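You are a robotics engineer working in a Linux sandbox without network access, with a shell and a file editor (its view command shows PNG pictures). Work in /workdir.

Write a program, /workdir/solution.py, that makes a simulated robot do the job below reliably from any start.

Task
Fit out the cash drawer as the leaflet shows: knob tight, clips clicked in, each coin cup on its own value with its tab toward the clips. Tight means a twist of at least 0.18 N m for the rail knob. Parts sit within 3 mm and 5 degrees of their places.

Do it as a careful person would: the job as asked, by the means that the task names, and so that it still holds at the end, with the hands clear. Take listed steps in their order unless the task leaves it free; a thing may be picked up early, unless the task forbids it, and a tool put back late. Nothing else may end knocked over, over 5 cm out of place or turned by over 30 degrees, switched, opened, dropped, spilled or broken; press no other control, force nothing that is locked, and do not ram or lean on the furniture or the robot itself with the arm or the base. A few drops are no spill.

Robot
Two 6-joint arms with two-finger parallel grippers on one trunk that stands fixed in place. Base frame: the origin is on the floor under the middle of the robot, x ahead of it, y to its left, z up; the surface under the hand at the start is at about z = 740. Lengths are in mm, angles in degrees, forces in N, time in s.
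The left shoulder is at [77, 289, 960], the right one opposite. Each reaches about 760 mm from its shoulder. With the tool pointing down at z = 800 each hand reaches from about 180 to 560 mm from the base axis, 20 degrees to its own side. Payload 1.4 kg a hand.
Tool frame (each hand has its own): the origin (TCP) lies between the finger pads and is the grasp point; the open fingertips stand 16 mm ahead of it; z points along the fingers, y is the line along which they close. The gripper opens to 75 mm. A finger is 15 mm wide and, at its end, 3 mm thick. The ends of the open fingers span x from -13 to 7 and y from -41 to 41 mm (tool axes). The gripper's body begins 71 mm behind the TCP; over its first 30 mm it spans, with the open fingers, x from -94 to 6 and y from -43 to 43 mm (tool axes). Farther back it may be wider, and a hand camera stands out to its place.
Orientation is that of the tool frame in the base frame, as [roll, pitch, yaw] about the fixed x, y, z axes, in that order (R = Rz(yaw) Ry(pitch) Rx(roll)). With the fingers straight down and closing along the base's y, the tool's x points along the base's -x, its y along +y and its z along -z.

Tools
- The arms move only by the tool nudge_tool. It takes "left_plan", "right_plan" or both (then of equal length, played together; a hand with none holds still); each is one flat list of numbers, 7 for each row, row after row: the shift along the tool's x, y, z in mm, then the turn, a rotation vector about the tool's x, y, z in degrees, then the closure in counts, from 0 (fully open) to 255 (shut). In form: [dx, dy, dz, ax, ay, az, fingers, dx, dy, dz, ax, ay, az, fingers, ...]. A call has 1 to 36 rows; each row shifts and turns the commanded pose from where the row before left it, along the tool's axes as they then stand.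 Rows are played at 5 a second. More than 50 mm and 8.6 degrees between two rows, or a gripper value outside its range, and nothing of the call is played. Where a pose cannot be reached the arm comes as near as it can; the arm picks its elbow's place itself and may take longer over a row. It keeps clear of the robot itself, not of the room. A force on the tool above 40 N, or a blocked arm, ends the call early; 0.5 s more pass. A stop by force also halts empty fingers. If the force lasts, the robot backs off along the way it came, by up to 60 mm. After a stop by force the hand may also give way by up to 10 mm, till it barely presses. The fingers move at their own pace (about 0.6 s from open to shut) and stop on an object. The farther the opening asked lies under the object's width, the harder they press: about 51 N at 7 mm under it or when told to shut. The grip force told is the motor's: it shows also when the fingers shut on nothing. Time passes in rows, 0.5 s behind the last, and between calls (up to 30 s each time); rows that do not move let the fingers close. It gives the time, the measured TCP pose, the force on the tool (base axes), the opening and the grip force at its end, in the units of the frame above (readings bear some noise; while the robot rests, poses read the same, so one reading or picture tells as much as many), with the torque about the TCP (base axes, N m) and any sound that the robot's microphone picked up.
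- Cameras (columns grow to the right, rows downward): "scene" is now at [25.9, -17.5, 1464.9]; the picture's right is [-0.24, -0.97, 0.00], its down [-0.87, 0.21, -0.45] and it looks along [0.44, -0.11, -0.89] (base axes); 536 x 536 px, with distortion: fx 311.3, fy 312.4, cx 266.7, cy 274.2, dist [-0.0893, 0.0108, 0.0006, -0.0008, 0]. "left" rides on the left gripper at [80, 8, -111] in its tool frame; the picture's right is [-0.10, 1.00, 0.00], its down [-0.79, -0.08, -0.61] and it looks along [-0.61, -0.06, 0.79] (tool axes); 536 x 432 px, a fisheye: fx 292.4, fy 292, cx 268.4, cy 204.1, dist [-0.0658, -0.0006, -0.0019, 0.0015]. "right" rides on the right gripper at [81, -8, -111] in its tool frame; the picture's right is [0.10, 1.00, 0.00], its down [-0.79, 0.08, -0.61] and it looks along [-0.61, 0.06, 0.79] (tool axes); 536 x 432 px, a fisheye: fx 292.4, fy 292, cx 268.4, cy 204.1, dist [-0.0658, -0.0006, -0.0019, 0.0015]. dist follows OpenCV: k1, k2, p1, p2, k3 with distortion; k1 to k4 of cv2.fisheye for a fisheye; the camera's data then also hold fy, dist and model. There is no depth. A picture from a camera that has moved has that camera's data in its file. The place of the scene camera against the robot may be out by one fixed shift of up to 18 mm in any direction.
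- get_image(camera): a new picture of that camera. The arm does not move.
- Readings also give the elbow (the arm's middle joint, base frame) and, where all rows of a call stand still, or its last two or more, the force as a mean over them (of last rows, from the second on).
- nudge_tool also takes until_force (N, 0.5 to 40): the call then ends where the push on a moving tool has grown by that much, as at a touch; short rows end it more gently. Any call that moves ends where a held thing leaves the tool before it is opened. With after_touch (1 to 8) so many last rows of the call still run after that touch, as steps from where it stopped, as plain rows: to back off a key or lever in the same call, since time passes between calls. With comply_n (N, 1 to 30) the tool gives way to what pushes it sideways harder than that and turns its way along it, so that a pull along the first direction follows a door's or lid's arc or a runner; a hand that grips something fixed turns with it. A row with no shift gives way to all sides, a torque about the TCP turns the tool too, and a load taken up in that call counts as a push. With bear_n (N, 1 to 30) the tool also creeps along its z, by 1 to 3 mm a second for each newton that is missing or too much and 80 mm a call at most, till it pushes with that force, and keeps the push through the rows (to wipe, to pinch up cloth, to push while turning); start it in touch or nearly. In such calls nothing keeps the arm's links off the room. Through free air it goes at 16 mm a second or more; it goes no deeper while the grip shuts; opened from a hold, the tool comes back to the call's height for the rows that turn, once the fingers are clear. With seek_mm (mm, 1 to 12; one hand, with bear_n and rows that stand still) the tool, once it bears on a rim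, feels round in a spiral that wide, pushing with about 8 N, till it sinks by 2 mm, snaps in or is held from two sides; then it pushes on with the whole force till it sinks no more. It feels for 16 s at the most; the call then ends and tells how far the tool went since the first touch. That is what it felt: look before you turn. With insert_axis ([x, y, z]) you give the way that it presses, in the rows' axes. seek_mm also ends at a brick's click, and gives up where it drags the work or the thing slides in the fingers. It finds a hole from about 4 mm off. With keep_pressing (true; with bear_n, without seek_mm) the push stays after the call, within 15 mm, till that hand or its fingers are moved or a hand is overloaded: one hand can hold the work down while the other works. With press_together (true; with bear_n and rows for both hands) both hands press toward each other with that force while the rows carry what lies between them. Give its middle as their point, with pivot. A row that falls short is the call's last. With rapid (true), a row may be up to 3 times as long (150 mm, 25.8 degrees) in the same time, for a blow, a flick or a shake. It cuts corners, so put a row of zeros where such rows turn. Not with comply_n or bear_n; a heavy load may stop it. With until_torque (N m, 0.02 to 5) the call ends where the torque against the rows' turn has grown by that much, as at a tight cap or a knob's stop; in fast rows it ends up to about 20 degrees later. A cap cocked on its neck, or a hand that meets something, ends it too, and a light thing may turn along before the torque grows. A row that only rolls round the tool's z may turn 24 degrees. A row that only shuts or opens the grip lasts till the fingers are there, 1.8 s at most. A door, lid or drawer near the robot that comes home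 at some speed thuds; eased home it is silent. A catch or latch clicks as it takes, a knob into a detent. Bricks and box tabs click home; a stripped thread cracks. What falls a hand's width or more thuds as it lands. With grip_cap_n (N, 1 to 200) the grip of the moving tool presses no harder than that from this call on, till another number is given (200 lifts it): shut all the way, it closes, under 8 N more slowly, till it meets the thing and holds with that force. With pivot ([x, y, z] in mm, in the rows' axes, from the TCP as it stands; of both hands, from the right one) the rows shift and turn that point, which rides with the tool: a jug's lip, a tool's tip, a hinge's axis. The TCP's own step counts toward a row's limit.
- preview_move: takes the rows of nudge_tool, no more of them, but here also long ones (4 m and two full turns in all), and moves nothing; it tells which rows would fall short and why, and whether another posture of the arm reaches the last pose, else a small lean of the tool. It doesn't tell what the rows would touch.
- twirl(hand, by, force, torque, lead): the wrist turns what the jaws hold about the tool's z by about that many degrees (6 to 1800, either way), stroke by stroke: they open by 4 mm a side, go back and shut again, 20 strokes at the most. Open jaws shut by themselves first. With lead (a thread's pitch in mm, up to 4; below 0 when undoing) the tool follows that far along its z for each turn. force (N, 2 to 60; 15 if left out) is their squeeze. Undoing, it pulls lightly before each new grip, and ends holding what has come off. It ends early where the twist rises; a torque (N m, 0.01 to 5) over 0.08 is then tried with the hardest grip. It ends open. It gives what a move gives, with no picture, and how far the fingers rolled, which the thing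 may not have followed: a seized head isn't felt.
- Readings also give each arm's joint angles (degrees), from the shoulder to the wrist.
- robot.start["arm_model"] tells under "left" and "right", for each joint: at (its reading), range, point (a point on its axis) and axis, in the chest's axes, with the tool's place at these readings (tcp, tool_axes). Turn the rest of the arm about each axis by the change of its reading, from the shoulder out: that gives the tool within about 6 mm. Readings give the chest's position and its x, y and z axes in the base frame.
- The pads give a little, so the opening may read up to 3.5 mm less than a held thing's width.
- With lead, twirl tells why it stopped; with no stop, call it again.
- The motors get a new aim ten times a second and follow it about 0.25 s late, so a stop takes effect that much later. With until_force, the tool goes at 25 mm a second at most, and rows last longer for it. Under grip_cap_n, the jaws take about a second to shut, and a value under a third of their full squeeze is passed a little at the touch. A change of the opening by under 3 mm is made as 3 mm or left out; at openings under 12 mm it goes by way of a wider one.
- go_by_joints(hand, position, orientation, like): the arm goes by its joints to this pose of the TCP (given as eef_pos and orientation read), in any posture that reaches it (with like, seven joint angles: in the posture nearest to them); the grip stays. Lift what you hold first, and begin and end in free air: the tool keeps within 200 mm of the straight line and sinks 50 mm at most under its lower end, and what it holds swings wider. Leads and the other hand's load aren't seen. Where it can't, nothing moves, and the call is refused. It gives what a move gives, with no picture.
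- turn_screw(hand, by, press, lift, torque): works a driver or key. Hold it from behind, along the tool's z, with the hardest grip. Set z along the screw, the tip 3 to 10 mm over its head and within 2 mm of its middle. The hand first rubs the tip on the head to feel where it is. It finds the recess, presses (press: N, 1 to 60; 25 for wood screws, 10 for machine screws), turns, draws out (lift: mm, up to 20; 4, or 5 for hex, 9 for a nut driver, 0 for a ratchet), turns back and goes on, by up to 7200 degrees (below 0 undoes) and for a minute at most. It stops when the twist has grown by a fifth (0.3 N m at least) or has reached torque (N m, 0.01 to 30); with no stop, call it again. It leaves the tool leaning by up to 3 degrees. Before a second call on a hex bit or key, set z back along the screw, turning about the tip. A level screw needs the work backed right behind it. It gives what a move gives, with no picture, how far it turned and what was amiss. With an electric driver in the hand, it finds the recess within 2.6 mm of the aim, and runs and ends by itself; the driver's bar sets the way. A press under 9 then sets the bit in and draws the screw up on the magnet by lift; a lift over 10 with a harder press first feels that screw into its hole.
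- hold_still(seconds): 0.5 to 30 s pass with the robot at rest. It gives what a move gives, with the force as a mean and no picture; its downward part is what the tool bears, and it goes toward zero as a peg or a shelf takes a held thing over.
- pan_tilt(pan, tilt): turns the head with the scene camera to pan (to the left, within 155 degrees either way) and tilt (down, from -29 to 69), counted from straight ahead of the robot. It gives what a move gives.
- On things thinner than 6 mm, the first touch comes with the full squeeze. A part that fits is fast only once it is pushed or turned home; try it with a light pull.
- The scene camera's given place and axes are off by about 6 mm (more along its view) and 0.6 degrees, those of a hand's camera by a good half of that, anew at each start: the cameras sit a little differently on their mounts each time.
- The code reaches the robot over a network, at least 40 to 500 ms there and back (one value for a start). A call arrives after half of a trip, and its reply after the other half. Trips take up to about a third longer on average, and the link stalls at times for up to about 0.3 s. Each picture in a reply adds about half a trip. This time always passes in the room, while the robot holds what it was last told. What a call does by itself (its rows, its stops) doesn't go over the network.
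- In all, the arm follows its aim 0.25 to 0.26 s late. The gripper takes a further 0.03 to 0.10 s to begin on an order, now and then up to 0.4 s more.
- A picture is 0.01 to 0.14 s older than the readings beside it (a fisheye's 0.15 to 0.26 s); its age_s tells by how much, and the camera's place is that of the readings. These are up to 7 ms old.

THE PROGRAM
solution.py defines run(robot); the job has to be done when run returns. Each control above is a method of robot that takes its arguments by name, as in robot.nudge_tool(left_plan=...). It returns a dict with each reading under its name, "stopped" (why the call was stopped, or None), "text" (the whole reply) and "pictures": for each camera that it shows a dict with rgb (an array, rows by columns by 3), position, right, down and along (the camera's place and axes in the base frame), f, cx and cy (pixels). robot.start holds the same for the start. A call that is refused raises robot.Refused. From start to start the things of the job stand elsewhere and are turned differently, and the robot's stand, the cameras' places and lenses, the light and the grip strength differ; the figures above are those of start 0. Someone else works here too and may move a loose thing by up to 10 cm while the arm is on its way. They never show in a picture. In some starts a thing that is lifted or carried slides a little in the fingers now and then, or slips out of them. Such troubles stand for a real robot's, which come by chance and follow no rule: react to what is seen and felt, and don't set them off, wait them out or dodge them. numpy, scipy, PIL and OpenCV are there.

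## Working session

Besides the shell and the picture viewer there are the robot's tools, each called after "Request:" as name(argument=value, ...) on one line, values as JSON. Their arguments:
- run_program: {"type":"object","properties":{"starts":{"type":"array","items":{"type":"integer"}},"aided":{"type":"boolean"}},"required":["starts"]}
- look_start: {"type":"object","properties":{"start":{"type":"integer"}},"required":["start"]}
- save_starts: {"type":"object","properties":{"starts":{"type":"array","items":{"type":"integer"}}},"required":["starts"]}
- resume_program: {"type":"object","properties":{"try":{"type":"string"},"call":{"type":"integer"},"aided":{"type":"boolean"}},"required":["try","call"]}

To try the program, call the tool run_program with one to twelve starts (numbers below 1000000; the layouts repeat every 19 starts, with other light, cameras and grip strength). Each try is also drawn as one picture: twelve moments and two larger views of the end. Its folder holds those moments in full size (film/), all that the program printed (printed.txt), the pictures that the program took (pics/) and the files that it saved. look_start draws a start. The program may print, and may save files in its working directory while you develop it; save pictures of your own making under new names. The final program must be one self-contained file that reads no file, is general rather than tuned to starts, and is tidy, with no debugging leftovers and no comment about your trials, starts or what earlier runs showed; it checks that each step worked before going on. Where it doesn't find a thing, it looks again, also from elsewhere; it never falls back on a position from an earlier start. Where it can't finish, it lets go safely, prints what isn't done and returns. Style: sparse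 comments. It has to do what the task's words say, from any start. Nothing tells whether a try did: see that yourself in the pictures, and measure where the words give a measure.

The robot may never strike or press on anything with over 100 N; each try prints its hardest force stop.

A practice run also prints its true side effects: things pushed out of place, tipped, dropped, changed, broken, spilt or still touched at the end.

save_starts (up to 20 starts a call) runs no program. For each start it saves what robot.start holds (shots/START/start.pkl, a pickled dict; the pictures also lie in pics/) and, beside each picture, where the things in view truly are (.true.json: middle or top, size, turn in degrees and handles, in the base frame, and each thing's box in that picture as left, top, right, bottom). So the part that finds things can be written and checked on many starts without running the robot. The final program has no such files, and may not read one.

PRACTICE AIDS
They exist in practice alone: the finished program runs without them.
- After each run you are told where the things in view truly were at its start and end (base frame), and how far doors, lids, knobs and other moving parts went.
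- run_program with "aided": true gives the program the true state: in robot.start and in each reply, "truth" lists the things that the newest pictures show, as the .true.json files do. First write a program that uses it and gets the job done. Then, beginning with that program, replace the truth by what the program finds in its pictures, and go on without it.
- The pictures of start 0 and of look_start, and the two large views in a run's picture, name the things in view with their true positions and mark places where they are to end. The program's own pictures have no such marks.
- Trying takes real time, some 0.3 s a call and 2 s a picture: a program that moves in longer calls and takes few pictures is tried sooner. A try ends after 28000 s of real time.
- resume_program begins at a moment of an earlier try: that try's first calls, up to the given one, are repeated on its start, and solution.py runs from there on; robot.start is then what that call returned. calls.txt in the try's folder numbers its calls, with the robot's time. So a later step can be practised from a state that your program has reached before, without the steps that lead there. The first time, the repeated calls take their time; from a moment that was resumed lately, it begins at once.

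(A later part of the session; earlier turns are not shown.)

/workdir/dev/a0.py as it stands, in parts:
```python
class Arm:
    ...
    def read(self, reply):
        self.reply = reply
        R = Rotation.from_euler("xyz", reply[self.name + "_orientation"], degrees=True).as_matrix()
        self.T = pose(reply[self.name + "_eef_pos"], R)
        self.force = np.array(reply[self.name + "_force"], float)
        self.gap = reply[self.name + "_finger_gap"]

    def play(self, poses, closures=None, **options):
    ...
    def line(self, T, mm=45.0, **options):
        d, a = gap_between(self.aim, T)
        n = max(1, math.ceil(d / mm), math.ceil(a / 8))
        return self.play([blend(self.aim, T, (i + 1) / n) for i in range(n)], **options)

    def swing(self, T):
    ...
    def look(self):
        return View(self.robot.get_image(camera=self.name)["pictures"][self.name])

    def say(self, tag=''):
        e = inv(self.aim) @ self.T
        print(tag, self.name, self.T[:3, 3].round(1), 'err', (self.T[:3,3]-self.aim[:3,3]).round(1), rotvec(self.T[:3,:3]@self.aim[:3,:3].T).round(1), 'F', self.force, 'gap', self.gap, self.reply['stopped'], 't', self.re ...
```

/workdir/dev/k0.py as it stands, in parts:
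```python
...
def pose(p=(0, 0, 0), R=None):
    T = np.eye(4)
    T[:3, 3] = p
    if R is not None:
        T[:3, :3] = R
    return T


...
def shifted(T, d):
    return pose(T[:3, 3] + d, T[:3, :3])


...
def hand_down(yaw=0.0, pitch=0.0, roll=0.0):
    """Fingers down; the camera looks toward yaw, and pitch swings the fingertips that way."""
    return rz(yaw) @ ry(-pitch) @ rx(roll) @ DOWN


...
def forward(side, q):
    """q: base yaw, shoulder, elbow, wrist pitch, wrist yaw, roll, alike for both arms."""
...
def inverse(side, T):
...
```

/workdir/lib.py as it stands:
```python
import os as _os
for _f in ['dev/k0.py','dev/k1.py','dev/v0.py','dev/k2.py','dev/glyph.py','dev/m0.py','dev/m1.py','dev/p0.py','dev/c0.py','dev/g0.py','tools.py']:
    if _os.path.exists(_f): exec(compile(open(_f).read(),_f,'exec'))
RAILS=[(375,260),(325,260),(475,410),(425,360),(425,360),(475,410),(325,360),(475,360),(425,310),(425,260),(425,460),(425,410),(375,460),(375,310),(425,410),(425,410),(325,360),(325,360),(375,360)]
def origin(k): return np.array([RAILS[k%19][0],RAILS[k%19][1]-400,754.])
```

Request:
run_program(starts=[0])

```text
start 0: the program crashed; ended at 22 s after 22 calls; force stops 0; side effects: none; picture: runs/007_start0/film.png
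truly, at the start (base frame, mm): note divider middle [290.0, 75.0, 774.0], turned -90.0 degrees; note divider middle [290.0, 115.0, 774.0], turned -90.0 degrees; note divider middle [290.0, 155.0, 774.0], turned -90.0 degrees; clip rail middle [375.0, 260.0, 767.0], turned 0.0 degrees; coin cup middle [522.0, -579.0, 778.0], turned -105.0 degrees; coin cup middle [334.0, -622.0, 763.0], turned -179.0 degrees; coin cup middle [427.0, -503.0, 780.0], turned 66.0 degrees; coin cup middle [255.0, -375.0, 780.0], turned -90.0 degrees; coin cup middle [331.0, -403.0, 780.0], turned -17.0 degrees; coin cup middle [524.0, -355.0, 780.0], turned -64.0 degrees; coin cup middle [255.0, -480.0, 780.0], turned -90.0 degrees; coin cup middle [420.0, -404.0, 780.0], turned 83.0 degrees; rail knob middle [285.0, 205.0, 767.0], turned -90.0 degrees; note clip middle [475.0, 204.0, 787.0], turned -90.0 degrees; note clip middle [474.0, 160.0, 787.0], turned -90.0 degrees; note clip middle [475.0, 116.0, 787.0], turned -90.0 degrees
truly, at the end (base frame, mm): note divider middle [290.0, 75.0, 774.0], turned -90.0 degrees; note divider middle [290.0, 115.0, 774.0], turned -90.0 degrees; note divider middle [290.0, 155.0, 774.0], turned -90.0 degrees; clip rail middle [375.0, 260.0, 767.0], turned 0.0 degrees; coin cup middle [522.0, -579.0, 778.0], turned -105.0 degrees; coin cup middle [334.0, -622.0, 763.0], turned -179.0 degrees; coin cup middle [427.0, -503.0, 780.0], turned 66.0 degrees; coin cup middle [255.0, -375.0, 780.0], turned -90.0 degrees; coin cup middle [331.0, -403.0, 780.0], turned -17.0 degrees; coin cup middle [524.0, -355.0, 780.0], turned -64.0 degrees; coin cup middle [255.0, -480.0, 780.0], turned -90.0 degrees; coin cup middle [420.0, -404.0, 780.0], turned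 83.0 degrees; rail knob middle [285.0, 205.0, 767.0], turned -90.0 degrees; note clip middle [475.0, 204.0, 787.0], turned -90.0 degrees; note clip middle [474.0, 160.0, 787.0], turned -90.0 degrees; note clip middle [475.0, 116.0, 787.0], turned -90.0 degrees
7.9  8.4 -1.2]
 cmd [0. 0. 0. 0. 0. 0.] got [-0.   -0.06 -0.05 -0.02 -0.12  0.08] mm [ 0.  -0.6  0.7] F [-7.8  9.5 -1.2]
 cmd [0.1 0.1 0.1 0.2 0.2 0.2] got [ 0.14 -0.21  1.11 -0.33 -0.14  0.07] mm [-1.52  0.68 -1.94] F [ 6.5 -6.5 -0.3]
 cmd [0.2 0.2 0.2 0.4 0.4 0.4] got [0.18 0.   0.3  0.29 0.17 0.22] mm [-0.33 -0.74  1.21] F [-0.4 -0.4  1.2]
 cmd [0.3 0.3 0.3 0.6 0.6 0.6] got [ 0.2  -0.09  1.36  0.11  0.39  0.35] mm [-2.33  0.33 -1.45] F [ 6.4 -6.5 -0.4]
 cmd [0.4 0.4 0.4 0.8 0.8 0.8] got [0.37 0.41 0.14 0.85 0.55 0.48] mm [-0.12 -1.09  1.08] F [-6.2  6.7 -2.4]
 cmd [0.5 0.5 0.5 1.  1.  1. ] got [ 0.51  0.64 -0.05  1.31  0.62  0.53] mm [-0.2  -0.92  1.29] F [-6.6  5.4  0.1]
 cmd [0.6 0.6 0.6 1.2 1.2 1.2] got [0.58 0.45 1.3  0.88 0.77 0.68] mm [-1.98  0.35 -1.81] F [ 4.3 -5.2  0.6]
 cmd [0.8 0.8 0.8 1.6 1.6 1.6] got [0.77 0.65 0.82 1.45 1.29 1.44] mm [-0.21 -1.32  1.17] F [-9.   8.2 -0.5]
 cmd [1. 1. 1. 2. 2. 2.] got [0.96 0.97 1.16 1.86 1.74 1.94] mm [-0.8  -0.69 -0.5 ] F [-6.1  5.7 -0.9]
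 cmd [0.8 0.8 0.8 1.6 1.6 1.6] got [0.8  0.6  1.52 1.19 1.66 1.69] mm [-0.61  0.78 -1.53] F [-5.6  6.3 -1.2]
 cmd [0.6 0.6 0.6 1.2 1.2 1.2] got [0.73 0.75 0.6  1.37 1.24 1.55] mm [ 0.12  1.35 -1.31] F [ 8.7 -7.3  0.5]
 cmd [0.4 0.4 0.4 0.8 0.8 0.8] got [0.59 0.38 0.91 0.64 0.77 1.04] mm [ 0.08  2.01 -2.12] F [-1.9  2.3 -1.6]
 cmd [0.2 0.2 0.2 0.4 0.4 0.4] got [ 0.24  0.07  0.87 -0.03  0.48  0.42] mm [-0.13  0.96 -1.89] F [ 9.  -9.4 -0.9]
 cmd [0. 0. 0. 0. 0. 0.] got [ 0.13 -0.17  0.89 -0.37  0.07  0.42] mm [-0.4  2.  -2.6] F [ 3.4 -3.2 -1.1]
Traceback (most recent call last):
  File "solution.py", line 263, in run
    go([q0+u*a*2]); go([q0+u*a*b for b in (-.8,.6,-.45,.3,-.2,.1,0)],'dither')
    ~~^^^^^^^^^^^^
  File "solution.py", line 257, in go
    L.play([forward(1,q) for q in qs]); q=inverse(1,L.T); log.append((tag,qs[-1],q,L.force))
    ~~~~~~^^^^^^^^^^^^^^^^^^^^^^^^^^^^
  File "solution.py", line 216, in play
    reply = self.robot.nudge_tool(**{self.name + "_plan": [float(v) for v in rows]}, **options)
Refused: row 1 steps farther than a row can; nothing moved
```

```bash
cd /workdir; head -c 3000 runs/007_start0/printed.txt
```

```text
/workdir/runs/007_start0 True 2
time_s: 4.1
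left_eef_pos: [419.3, -60.9, 861.9]
left_orientation: [-179.7, 15.0, 179.7]
left_force: [-7.5, 8.3, -0.8]
left_torque: [-0.06, 0.05, -0.05]
left_finger_gap: 75.0
left_grasp_force: 0.0
left_joint angles: [45.1, 57.3, 0.0, 45.5, 66.2, 100.3, 43.7]
left_elbow: [231.1, 128.1, 1102.2]
right_eef_pos: [299.8, -518.8, 931.0]
right_orientation: [-179.7, 0.0, 149.5]
right_force: [-1.1, 1.4, 0.1]
right_torque: [-0.01, 0.03, -0.01]
right_finger_gap: 75.0
right_grasp_force: 0.1
right_joint angles: [-40.9, 21.7, 0.0, 89.9, 68.4, 90.3, -10.4]
right_elbow: [148.8, -376.9, 1204.9]
left joints allow a turn about the tool's z of: [170.0, -70.0]
chest position: [-0.1, 0.0, 960.1]
chest axes: [[1.0, 0.0, 0.0], [0.0, 1.0, 0.0], [0.0, 0.0, 1.0]]
head pan, tilt: [-13.7, 63.0]
['stopped', 'text', 'time_s', 'left_eef_pos', 'left_orientation', 'left_force', 'left_torque', 'left_finger_gap', 'left_grasp_force', 'left_joint angles', 'left_elbow', 'right_eef_pos', 'right_orientation', 'right_force', 'right_torque', 'right_finger_gap', 'right_grasp_force', 'right_joint angles', 'right_elbow', "left joints allow a turn about the tool's z of", 'chest position', 'chest axes', 'head pan, tilt', 'pictures']
 cmd [1.5 1.5 1.5 3.  3.  3. ] got [1.39 1.28 1.67 2.93 2.78 2.49] mm [-1.11 -0.79  1.11] F [ 3.  -2.6  0. ]
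 cmd [0. 0. 0. 0. 0. 0.] got [ 0.2   0.09  0.15  0.12 -0.07  0.06] mm [ 0.2  2.  -1.5] F [ 8.2 -9.   0.5]
 cmd [-0.1 -0.1 -0.1 -0.2 -0.2 -0.2] got [ 0.05 -0.13  0.29 -0.3   0.01  0.03] mm [ 0.52  2.02 -1.57] F [ 0.1  1.2 -0.8]
 cmd [-0.2 -0.2 -0.2 -0.4 -0.4 -0.4] got [-0.19  0.04 -0.6  -0.16 -0.16 -0.15] mm [ 0.76  0.23 -0.26] F [ 6.6 -6.6  0.3]
 cmd [-0.1 -0.1 -0.1 -0.2 -0.2 -0.2] got [-0.04 -0.25  0.13 -0.34 -0.18 -0.24] mm [0.32 0.52 0.23] F [-7.9  8.4 -1.2]
 cmd [0. 0. 0. 0. 0. 0.] got [-0.   -0.06 -0.05 -0.02 -0.12  0.08] mm [ 0.  -0.6  0.7] F [-7.8  9.5 -1.2]
 cmd [0.1 0.1 0.1 0.2 0.2 0.2] got [ 0.14 -0.21  1.11 -0.33 -0.14  0.07] mm [-1.52  0.68 -1.94] F [ 6.5 -6.5 -0.3]
 cmd [0.2 0.2 0.2 0.4 0.4 0.4] got [0.18 0.   0.3  0.29 0.17 0.22] mm [-0.33 -0.74  1.21] F [-0.4 -0.4  1.2]
 cmd [0.3 0.3 0.3 0.6 0.6 0.6] got [ 0.2  -0.09  1.36  0.11  0.39  0.35] mm [-2.33  0.33 -1.45] F [ 6.4 -6.5 -0.4]
 cmd [0.4 0.4 0.4 0.8 0.8 0.8] got [0.37 0.41 0.14 0.85 0.55 0.48] mm [-0.12 -1.09  1.08] F [-6.2  6.7 -2.4]
 cmd [0.5 0.5 0.5 1.  1.  1. ] got [ 0.51  0.64 -0.05  1.31  0.62  0.53] mm [-0.2  -0.92  1.29] F [-6.6  5.4  0.1]
 cmd [0.6 0.6 0.6 1.2 1.2 1.2] got [0.58 0.45 1.3  0.88 0.77 0.68] mm [-1.98  0.35 -1.81] F [ 4.3 -5.2  0.6]
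 cmd [0.8 0.8 0.8 1.6 1.6 1.6] got [0.77 0.65 0.82 1.45 1.29 1.44] mm [-0.21 -1.32  1.17] F [-9.   8.2 -0.5]
 cmd [1. 1. 1. 2. 2. 2.] got [0.96 0.97 1.16 1.86 1.74 1.94] mm [-0.8  -0.69 -0.5 ] F [-6.1  5.7 -0.9]
 cmd [0.8 0.8 0.8 1.6 1.6 1.6] got [0.8  0.6  1.52 1.19 1.66 1.69] mm [-0.61  0.78 -1.53] F [-5.6  6.3 -1.2]
 cmd [0.6 0.6 0.6 1.2 1.2 1.2] got [0.73 0.75 0.6  1.37 1.24 1.55] mm [ 0.12  1.35 -1.31] F
```

```bash
cd /workdir; cat > dev/e4.py <<'E'


def run(robot):
    np.set_printoptions(precision=2,suppress=True,linewidth=170)
    L=Arm(robot,'left'); R=Arm(robot,'right')
    W=pose([420,-60,860],hand_down(0,15))
    R.swing(pose([300,-520,930],hand_down(-30)))
    r=L.swing(W)
    q0=inverse(1,W)
    def show(tag):
        print('%-8s'%tag,'dq',inverse(1,L.T)-inverse(1,L.aim),'mm',L.T[:3,3]-L.aim[:3,3],'F',L.force,L.reply['time_s'])
    for i in range(4): L.play([W]); show('zero')
    for i in range(2): L.play([W]*8); show('zero8')
    for i in range(2): L.read(robot.hold_still(seconds=1)); show('hold')
    for i in range(4):
        L.line(shifted(W,[0,0,20])); show('up'); L.line(W); show('down')
    for i in range(3):
        L.line(shifted(W,[0,0,20])); show('up'); L.line(W,mm=2); show('slow')
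    for i in range(3):
        L.line(shifted(W,[0,0,20])); L.play([W]*6); show('down+6')
    u=np.array([1,1,1,2,2,2.])
    for a in (1,-1,1):
        L.play([forward(1,q0+u*a*b) for b in (.8,-.6,.45,-.3,.2,-.1,0)]); show('dither')
    print(robot.preview_move(left_plan=[0,0,10,0,0,0,0, -400,0,0,0,0,0,0, 700,0,0,0,0,0,0]))
    print(robot.preview_move(left_plan=[0,0,10,0,0,0,0]))
    L.closure=255
    W=pose([330,40,800],hand_down(0,0)); W[:2,3]=(410,-20); L.swing(shifted(W,[0,0,60])); L.line(W)
    for z in (785,778,774,771,768,765,762,758,754,762,770,778,790):
        W[2,3]=z; L.line(W.copy()); show(str(z))
        if z in (785,768,754,790): L.look()
    L.line(shifted(W,[0,0,-40]),until_force=5); L.say('until'); print(L.reply['stopped'],L.reply['text'][:300])
    L.line(shifted(L.aim,[0,0,30])); L.say('up')
    L.line(shifted(L.aim,[0,0,-25])); L.say('down')
    L.play([L.aim]*10,bear_n=10); L.say('bear'); print(L.reply['text'][:300])
    L.line(shifted(L.aim,[0,0,40])); L.say('up')
E
cat dev/k0.py dev/k1.py dev/a0.py dev/e4.py > solution.py
```

```text
(no output)
```

Request:
run_program(starts=[0], aided=true)

```text
start 0: the program ran to its end; ended at 71 s after 59 calls; force stops 0; side effects: none; picture: runs/008_start0/film.png
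truly, at the start (base frame, mm): note divider middle [290.0, 75.0, 774.0], turned -90.0 degrees; note divider middle [290.0, 115.0, 774.0], turned -90.0 degrees; note divider middle [290.0, 155.0, 774.0], turned -90.0 degrees; clip rail middle [375.0, 260.0, 767.0], turned 0.0 degrees; coin cup middle [522.0, -579.0, 778.0], turned -105.0 degrees; coin cup middle [334.0, -622.0, 763.0], turned -179.0 degrees; coin cup middle [427.0, -503.0, 780.0], turned 66.0 degrees; coin cup middle [255.0, -375.0, 780.0], turned -90.0 degrees; coin cup middle [331.0, -403.0, 780.0], turned -17.0 degrees; coin cup middle [524.0, -355.0, 780.0], turned -64.0 degrees; coin cup middle [255.0, -480.0, 780.0], turned -90.0 degrees; coin cup middle [420.0, -404.0, 780.0], turned 83.0 degrees; rail knob middle [285.0, 205.0, 767.0], turned -90.0 degrees; note clip middle [475.0, 204.0, 787.0], turned -90.0 degrees; note clip middle [474.0, 160.0, 787.0], turned -90.0 degrees; note clip middle [475.0, 116.0, 787.0], turned -90.0 degrees
truly, at the end (base frame, mm): note divider middle [290.0, 75.0, 774.0], turned -90.0 degrees; note divider middle [290.0, 115.0, 774.0], turned -90.0 degrees; note divider middle [290.0, 155.0, 774.0], turned -90.0 degrees; clip rail middle [375.0, 260.0, 767.0], turned 0.0 degrees; coin cup middle [522.0, -579.0, 778.0], turned -105.0 degrees; coin cup middle [334.0, -622.0, 763.0], turned -179.0 degrees; coin cup middle [427.0, -503.0, 780.0], turned 66.0 degrees; coin cup middle [255.0, -375.0, 780.0], turned -90.0 degrees; coin cup middle [331.0, -403.0, 780.0], turned -17.0 degrees; coin cup middle [524.0, -355.0, 780.0], turned -64.0 degrees; coin cup middle [255.0, -480.0, 780.0], turned -90.0 degrees; coin cup middle [420.0, -404.0, 780.0], turned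 83.0 degrees; rail knob middle [285.0, 205.0, 767.0], turned -90.0 degrees; note clip middle [475.0, 204.0, 787.0], turned -90.0 degrees; note clip middle [474.0, 160.0, 787.0], turned -90.0 degrees; note clip middle [475.0, 116.0, 787.0], turned -90.0 degrees
.7 1.3 2.1] F [-8.4  6.8  1.2] 53.7
774      dq [ 0.04 -0.47  0.09  0.15  0.19  0.26] mm [0.9 0.2 3.4] F [-2.1  1.6  2.2] 54.6
771      dq [ 0.07 -0.61  0.18  0.2   0.19  0.23] mm [0.9 0.5 4.2] F [ 8.5 -5.5  5.8] 55.5
768      dq [ 0.08 -0.73 -0.16  0.73  0.13  0.12] mm [0.8 0.6 6.7] F [ 6.3 -4.1  8.2] 56.4
765      dq [ 0.07 -0.97 -0.2   1.03 -0.01  0.13] mm [0.3 0.3 9. ] F [ 6.4 -4.1 10.6] 57.5
762      dq [ 0.11 -1.34  0.05  1.1  -0.23 -0.01] mm [-0.1  0.4 11.2] F [ 5.4 -3.7 14.3] 58.5
758      dq [ 0.13 -1.55 -0.23  1.66 -0.3  -0.03] mm [-0.2  0.5 14.2] F [-2.4  3.2 17.9] 59.3
754      dq [ 0.12 -1.8  -0.48  2.25 -0.36 -0.02] mm [-0.5  0.4 17.5] F [ 1.9  0.9 21.7] 60.2
762      dq [ 0.17 -1.17 -0.25  1.33 -0.44 -0.07] mm [-0.1  0.3 11.2] F [-0.2  0.5 13.9] 61.4
770      dq [ 0.13 -0.82  0.49  0.08 -0.31 -0.03] mm [0.  0.2 4.9] F [-3.9  4.5  4.1] 62.3
778      dq [ 0.08 -0.3   0.44 -0.26 -0.3  -0.08] mm [-0.3  0.   0.7] F [-2.9  3.5 -0.2] 63.2
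790      dq [ 0.03  0.19 -0.15 -0.01 -0.28 -0.03] mm [-0.2 -0.6 -0.8] F [-1.3  2.4 -1.8] 64.1
until left [410.  -20.3 788.9] err [0. 0. 0.] [0. 0. 0.] F [-3.3  2.4 -1.2] gap 0.0 stopped in row 1 (left hand): the force on the tool changed by as much as was asked; the commanded pose now lies on the row's line, as far along as the tool got t 65.5
stopped in row 1 (left hand): the force on the tool changed by as much as was asked; the commanded pose now lies on the row's line, as far along as the tool got time_s: 65.5
left_eef_pos: [410.0, -20.3, 788.9]
left_orientation: [-179.7, -0.2, -180.0]
left_force: [-3.3, 2.4, -1.2]
left_torque: [0.0, 0.0, 0.03]
left_finger_gap: 0.0
left_grasp_force: 39.6
left_joint angles: [39.0, 64.9, 0.0, 48.7, 66.4, 89.6, 39.0]
left_elbow: [261.0, 136.8, 1072.1]
right_eef_
up left [410.  -20.1 817.1] err [ 0.   0.2 -1.8] [ 0.3  0.  -0. ] F [-1.7  2.1 -2.8] gap 0.0 None t 66.4
down left [410.9 -20.5 796.9] err [ 0.9 -0.2  3. ] [ 0.2 -0.1 -0. ] F [ 1.2 -0.3  1.7] gap 0.0 None t 67.3
bear left [410.8 -20.8 773.6] err [  0.8  -0.5 -20.3] [ 0.2 -0.1 -0. ] F [-4.   2.3 11. ] gap 0.0 None t 70.0
time_s: 70.0
left_eef_pos: [410.8, -20.8, 773.6]
left_orientation: [-179.9, -0.1, -180.0]
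left_force: [-4.0, 2.3, 11.0]
left_mean force: [-1.09, 1.18, 6.4]
left_torque: [0.08, -0.13, 0.02]
left_finger_gap: 0.0
left_grasp_force: 39.6
left_joint angles: [39.0, 66.4, 0.0, 49.3, 64.4, 89.8, 39.1]
left_e
up left [410.9 -21.1 802.6] err [  0.9  -0.8 -31.3] [ 0.4  0.1 -0. ] F [-0.7  1.3 -2.5] gap 0.0 None t 70.8
```

```bash
cd /workdir; cat runs/008_start0/printed.txt | head -52
```

```text
zero     dq [-0.07 -0.3   0.14 -0.12 -0.28 -0.37] mm [-0.7 -1.   1.9] F [-5.1  6.5 -0.1] 5.0
zero     dq [-0.07 -0.3   0.14 -0.12 -0.28 -0.37] mm [-0.7 -1.   1.9] F [-5.7  6.  -1. ] 5.9
zero     dq [-0.07 -0.27  0.09 -0.09 -0.28 -0.36] mm [-0.7 -1.1  1.9] F [-6.6  6.3 -0.2] 6.8
zero     dq [-0.07 -0.24  0.03 -0.07 -0.28 -0.37] mm [-0.6 -1.1  1.9] F [-5.4  5.9 -0.6] 7.7
zero8    dq [-0.07 -0.24  0.06 -0.09 -0.28 -0.37] mm [-0.6 -1.1  1.8] F [-4.7  5.  -0.4] 10.0
zero8    dq [-0.07 -0.24  0.06 -0.09 -0.28 -0.37] mm [-0.6 -1.1  1.8] F [-4.4  4.8 -0.5] 12.3
hold     dq [-0.07 -0.24  0.06 -0.09 -0.28 -0.37] mm [-0.6 -1.1  1.8] F [-3.6  3.6 -0.5] 14.0
hold     dq [-0.06 -0.21  0.03 -0.09 -0.28 -0.38] mm [-0.5 -1.1  1.7] F [-3.8  3.5  0.5] 15.7
up       dq [-0.02 -0.15 -0.01 -0.1  -0.27 -0.32] mm [-0.2 -0.9  1.4] F [-7.6  8.  -1.6] 16.6
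down     dq [-0.08  0.17 -0.16  0.44 -0.26 -0.23] mm [-2.1  0.2 -0.8] F [ 8.4 -9.6  1.2] 17.5
up       dq [-0.03 -0.49  0.79 -0.55 -0.27 -0.31] mm [-0.7 -0.5  0.7] F [-8.9  7.6 -1.1] 18.4
down     dq [-0.09  0.24 -0.27  0.33 -0.26 -0.25] mm [-1.6 -0.4 -0.9] F [-0.1  0.1  0.4] 19.3
up       dq [-0.07 -0.03 -0.03 -0.2  -0.26 -0.26] mm [-0.3 -1.5  0.4] F [-8.   8.4 -2.3] 20.2
down     dq [ 0.01  0.3  -0.09  0.22 -0.28 -0.32] mm [-1.3  0.5 -2.2] F [ 7.9 -8.   1.2] 21.1
up       dq [-0.01  0.03 -0.08 -0.21 -0.27 -0.33] mm [ 0.2 -1.2  0.2] F [-8.4  9.  -0.4] 22.0
down     dq [-0.04  0.31 -0.43  0.56 -0.27 -0.27] mm [-1.6  0.2 -0.8] F [ 9.6 -9.3 -0.8] 22.9
up       dq [ 0.01 -0.48  0.92 -0.63 -0.34 -0.33] mm [-0.8 -0.3  0. ] F [-5.3  5.8 -1.6] 23.8
slow     dq [ 0.01  0.31 -0.44  0.57 -0.28 -0.32] mm [-1.3  0.5 -0.7] F [ 5.3 -5.7  0.6] 26.5
up       dq [-0.   -0.44  0.64 -0.45 -0.25 -0.24] mm [-0.5 -0.4  0.9] F [-6.9  6.8 -2.3] 27.4
slow     dq [ 0.    0.22 -0.29  0.38 -0.26 -0.23] mm [-1.1  0.2 -0.6] F [-4.1  2.5 -1.9] 30.2
up       dq [-0.05 -0.37  0.38 -0.41 -0.27 -0.31] mm [-0.3 -1.2  1.5] F [ 0.  -0.7  0.5] 31.1
slow     dq [-0.01  0.33 -0.55  0.75 -0.18 -0.18] mm [-1.5  0.7 -0.4] F [ 6.5 -6.3  1.6] 33.7
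down+6   dq [-0.07  0.17 -0.15  0.49 -0.19 -0.23] mm [-2.1  0.6 -0.9] F [ 7.1 -7.2  0.2] 36.5
down+6   dq [-0.06  0.26 -0.26  0.52 -0.19 -0.23] mm [-1.9  0.5 -1.1] F [ 2.5 -3.8 -0.8] 39.3
down+6   dq [-0.04  0.29 -0.17  0.41 -0.18 -0.16] mm [-1.7  0.6 -1.8] F [-0.6  0.5 -2.6] 42.1
dither   dq [ 0.02  0.05 -0.5   0.24  0.06 -0.06] mm [ 1.  -0.4  1.9] F [-7.   7.3 -0.5] 44.3
dither   dq [-0.09  0.13 -0.61  0.42 -0.06  0.08] mm [-0.3 -1.1  1.6] F [0.1 0.2 0.4] 46.4
dither   dq [ 0.05 -0.28  0.32 -0.14 -0.1  -0.16] mm [-0.1  0.4  0.9] F [ 2.7 -3.5  1.4] 48.5
{'stopped': None, 'text': "left hand would fall short: row 2, 3 (row 2: the arm can't take that pose from this posture; short by 371.0 mm and 0.0 degrees; no clear posture reaches the last pose from here)", 'left hand would fall short': "row 2, 3 (row 2: the arm can't take that pose from this posture; short by 371.0 mm and 0.0 degrees; no clear posture reaches the last pose from here)", 'truth': [{'name': 'note divider', 'centre': [290.0, 75.0, 774.0], 'size': [4.0, 128.0, 39.0], 'yaw': -90.0, 'tilt': 0, 'foot_top_z': [754.0, 793.0]}, {'name': 'note divider', 'centre': [290.0, 115.0, 774.0], 'size': [4.0, 128.0, 39.0], 'yaw': -90.0, 'tilt': 0, 'foot_top_z': [754.0, 793.0]}, {'name': 'note divider', 'centre': [290.0, 155.0, 774.0], 'size': [4.0, 128.0, 39.0], 'yaw': -90.0, 'tilt': 0, 'foot_top_z': [754.0, 793.0]}, {'name': 'clip rail', 'centre': [375.0, 260.0, 767.0], 'size': [300.0, 28.0, 10.0], 'yaw': 0.0, 'tilt': 0, 'foot_top_z': [762.0, 772.0]}, {'name': 'coin cup', 'centre': [522.0, -579.0, 778.0], 'size': [71.0, 47.0, 52.0], 'yaw': -105.0, 'tilt': 20, 'foot_top_z': [740.0, 817.0]}, {'name': 'coin cup', 'centre': [334.0, -622.0, 763.0], 'size': [71.0, 47.0, 52.0], 'yaw': -179.0, 'tilt': 90, 'foot_top_z': [740.0, 787.0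]}, {'name': 'coin cup', 'centre': [427.0, -503.0, 780.0], 'size': [71.0, 47.0, 52.0], 'yaw': 66.0, 'tilt': 0, 'foot_top_z': [754.0, 806.0]}, {'name': 'coin cup', 'centre': [255.0, -375.0, 780.0], 'size': [71.0, 47.0, 52.0], 'yaw': -90.0, 'tilt': 0, 'foot_top_z': [754.0, 806.0]}, {'name': 'coin cup', 'centre': [331.0, -403.0, 780.0], 'size': [71.0, 47.0, 52.0], 'yaw': -17.0, 'tilt': 0, 'foot_top_z': [754.0, 806.0]}, {'name': 'coin cup', 'centre': [524.0, -355.0, 780.0], 'size': [71.0, 47.0, 52.0], 'yaw': -64.0, 'tilt': 0, 'foot_top_z': [754.0, 806.0]}, {'name': 'coin cup', 'centre': [255.0, -480.0, 780.0], 'size': [71.0, 47.0, 52.0], 'yaw': -90.0, 'tilt': 0, 'foot_top_z': [754.0, 806.0]}, {'name': 'coin cup', 'centre': [420.0, -404.0, 780.0], 'size': [71.0, 47.0, 52.0], 'yaw': 83.0, 'tilt': 0, 'foot_top_z': [754.0, 806.0]}, {'name': 'rail knob', 'centre': [285.0, 205.0, 767.0], 'size': [26.0, 26.0, 26.0], 'yaw': -90.0, 'tilt': 0, 'foot_top_z': [754.0, 780.0]}, {'name': 'note clip', 'centre': [475.0, 204.0, 787.0], 'size': [22.0, 94.0, 64.0], 'yaw': -90.0, 'tilt': 2, 'foot_top_z': [754.0, 821.0]}, {'name': 'note clip', 'centre': [474.0, 160.0, 787.0], 'size': [22.0, 94.0, 64.0], 'yaw': -90.0, 'tilt': 2, 'foot_top_z': [754.0, 821.0]}, {'name': 'note clip', 'centre': [475.0, 116.0, 787.0], 'size': [22.0, 94.0, 64.0], 'yaw': -90.0, 'tilt': 2, 'foot_top_z': [754.0, 821.0]}], 'pictures': {}}
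{'stopped': None, 'text': 'every row is in reach', 'every row is in reach': '', 'truth': [{'name': 'note divider', 'centre': [290.0, 75.0, 774.0], 'size': [4.0, 128.0, 39.0], 'yaw': -90.0, 'tilt': 0, 'foot_top_z': [754.0, 793.0]}, {'name': 'note divider', 'centre': [290.0, 115.0, 774.0], 'size': [4.0, 128.0, 39.0], 'yaw': -90.0, 'tilt': 0, 'foot_top_z': [754.0, 793.0]}, {'name': 'note divider', 'centre': [290.0, 155.0, 774.0], 'size': [4.0, 128.0, 39.0], 'yaw': -90.0, 'tilt': 0, 'foot_top_z': [754.0, 793.0]}, {'name': 'clip rail', 'centre': [375.0, 260.0, 767.0], 'size': [300.0, 28.0, 10.0], 'yaw': 0.0, 'tilt': 0, 'foot_top_z': [762.0, 772.0]}, {'name': 'coin cup', 'centre': [522.0, -579.0, 778.0], 'size': [71.0, 47.0, 52.0], 'yaw': -105.0, 'tilt': 20, 'foot_top_z': [740.0, 817.0]}, {'name': 'coin cup', 'centre': [334.0, -622.0, 763.0], 'size': [71.0, 47.0, 52.0], 'yaw': -179.0, 'tilt': 90, 'foot_top_z': [740.0, 787.0]}, {'name': 'coin cup', 'centre': [427.0, -503.0, 780.0], 'size': [71.0, 47.0, 52.0], 'yaw': 66.0, 'tilt': 0, 'foot_top_z': [754.0, 806.0]}, {'name': 'coin cup', 'centre': [255.0, -375.0, 780.0], 'size': [71.0, 47.0, 52.0], 'yaw': -90.0, 'tilt': 0, 'foot_top_z': [754.0, 806.0]}, {'name': 'coin cup', 'centre': [331.0, -403.0, 780.0], 'size': [71.0, 47.0, 52.0], 'yaw': -17.0, 'tilt': 0, 'foot_top_z': [754.0, 806.0]}, {'name': 'coin cup', 'centre': [524.0, -355.0, 780.0], 'size': [71.0, 47.0, 52.0], 'yaw': -64.0, 'tilt': 0, 'foot_top_z': [754.0, 806.0]}, {'name': 'coin cup', 'centre': [255.0, -480.0, 780.0], 'size': [71.0, 47.0, 52.0], 'yaw': -90.0, 'tilt': 0, 'foot_top_z': [754.0, 806.0]}, {'name': 'coin cup', 'centre': [420.0, -404.0, 780.0], 'size': [71.0, 47.0, 52.0], 'yaw': 83.0, 'tilt': 0, 'foot_top_z': [754.0, 806.0]}, {'name': 'rail knob', 'centre': [285.0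, 205.0, 767.0], 'size': [26.0, 26.0, 26.0], 'yaw': -90.0, 'tilt': 0, 'foot_top_z': [754.0, 780.0]}, {'name': 'note clip', 'centre': [475.0, 204.0, 787.0], 'size': [22.0, 94.0, 64.0], 'yaw': -90.0, 'tilt': 2, 'foot_top_z': [754.0, 821.0]}, {'name': 'note clip', 'centre': [474.0, 160.0, 787.0], 'size': [22.0, 94.0, 64.0], 'yaw': -90.0, 'tilt': 2, 'foot_top_z': [754.0, 821.0]}, {'name': 'note clip', 'centre': [475.0, 116.0, 787.0], 'size': [22.0, 94.0, 64.0], 'yaw': -90.0, 'tilt': 2, 'foot_top_z': [754.0, 821.0]}], 'pictures': {}}
785      dq [ 0.1  -0.48  0.15  0.24  0.2   0.2 ] mm [0.7 1.1 3.3] F [-8.2  5.6  0.2] 52.5
778      dq [ 0.09 -0.36  0.19  0.14  0.28  0.21] mm [0.7 1.3 2.1] F [-8.4  6.8  1.2] 53.7
774      dq [ 0.04 -0.47  0.09  0.15  0.19  0.26] mm [0.9 0.2 3.4] F [-2.1  1.6  2.2] 54.6
771      dq [ 0.07 -0.61  0.18  0.2   0.19  0.23] mm [0.9 0.5 4.2] F [ 8.5 -5.5  5.8] 55.5
768      dq [ 0.08 -0.73 -0.16  0.73  0.13  0.12] mm [0.8 0.6 6.7] F [ 6.3 -4.1  8.2] 56.4
765      dq [ 0.07 -0.97 -0.2   1.03 -0.01  0.13] mm [0.3 0.3 9. ] F [ 6.4 -4.1 10.6] 57.5
762      dq [ 0.11 -1.34  0.05  1.1  -0.23 -0.01] mm [-0.1  0.4 11.2] F [ 5.4 -3.7 14.3] 58.5
758      dq [ 0.13 -1.55 -0.23  1.66 -0.3  -0.03] mm [-0.2  0.5 14.2] F [-2.4  3.2 17.9] 59.3
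754      dq [ 0.12 -1.8  -0.48  2.25 -0.36 -0.02] mm [-0.5  0.4 17.5] F [ 1.9  0.9 21.7] 60.2
762      dq [ 0.17 -1.17 -0.25  1.33 -0.44 -0.07] mm [-0.1  0.3 11.2] F [-0.2  0.5 13.9] 61.4
770      dq [ 0.13 -0.82  0.49  0.08 -0.31 -0.03] mm [0.  0.2 4.9] F [-3.9  4.5  4.1] 62.3
778      dq [ 0.08 -0.3   0.44 -0.26 -0.3  -0.08] mm [-0.3  0.   0.7] F [-2.9  3.5 -0.2] 63.2
790      dq [ 0.03  0.19 -0.15 -0.01 -0.28 -0.03] mm [-0.2 -0.6 -0.8] F [-1.3  2.4 -1.8] 64.1
until left [410.  -20.3 788.9] err [0. 0. 0.] [0. 0. 0.] F [-3.3  2.4 -1.2] gap 0.0 stopped in row 1 (left hand): the force on the tool changed by as much as was asked; the commanded pose now lies on the row's line, as far along as the tool got t 65.5
stopped in row 1 (left hand): the force on the tool changed by as much as was asked; the commanded pose now lies on the row's line, as far along as the tool got time_s: 65.5
left_eef_pos: [410.0, -20.3, 788.9]
left_orientation: [-179.7, -0.2, -180.0]
left_force: [-3.3, 2.4, -1.2]
left_torque: [0.0, 0.0, 0.03]
left_finger_gap: 0.0
left_grasp_force: 39.6
left_joint angles: [39.0, 64.9, 0.0, 48.7, 66.4, 89.6, 39.0]
```

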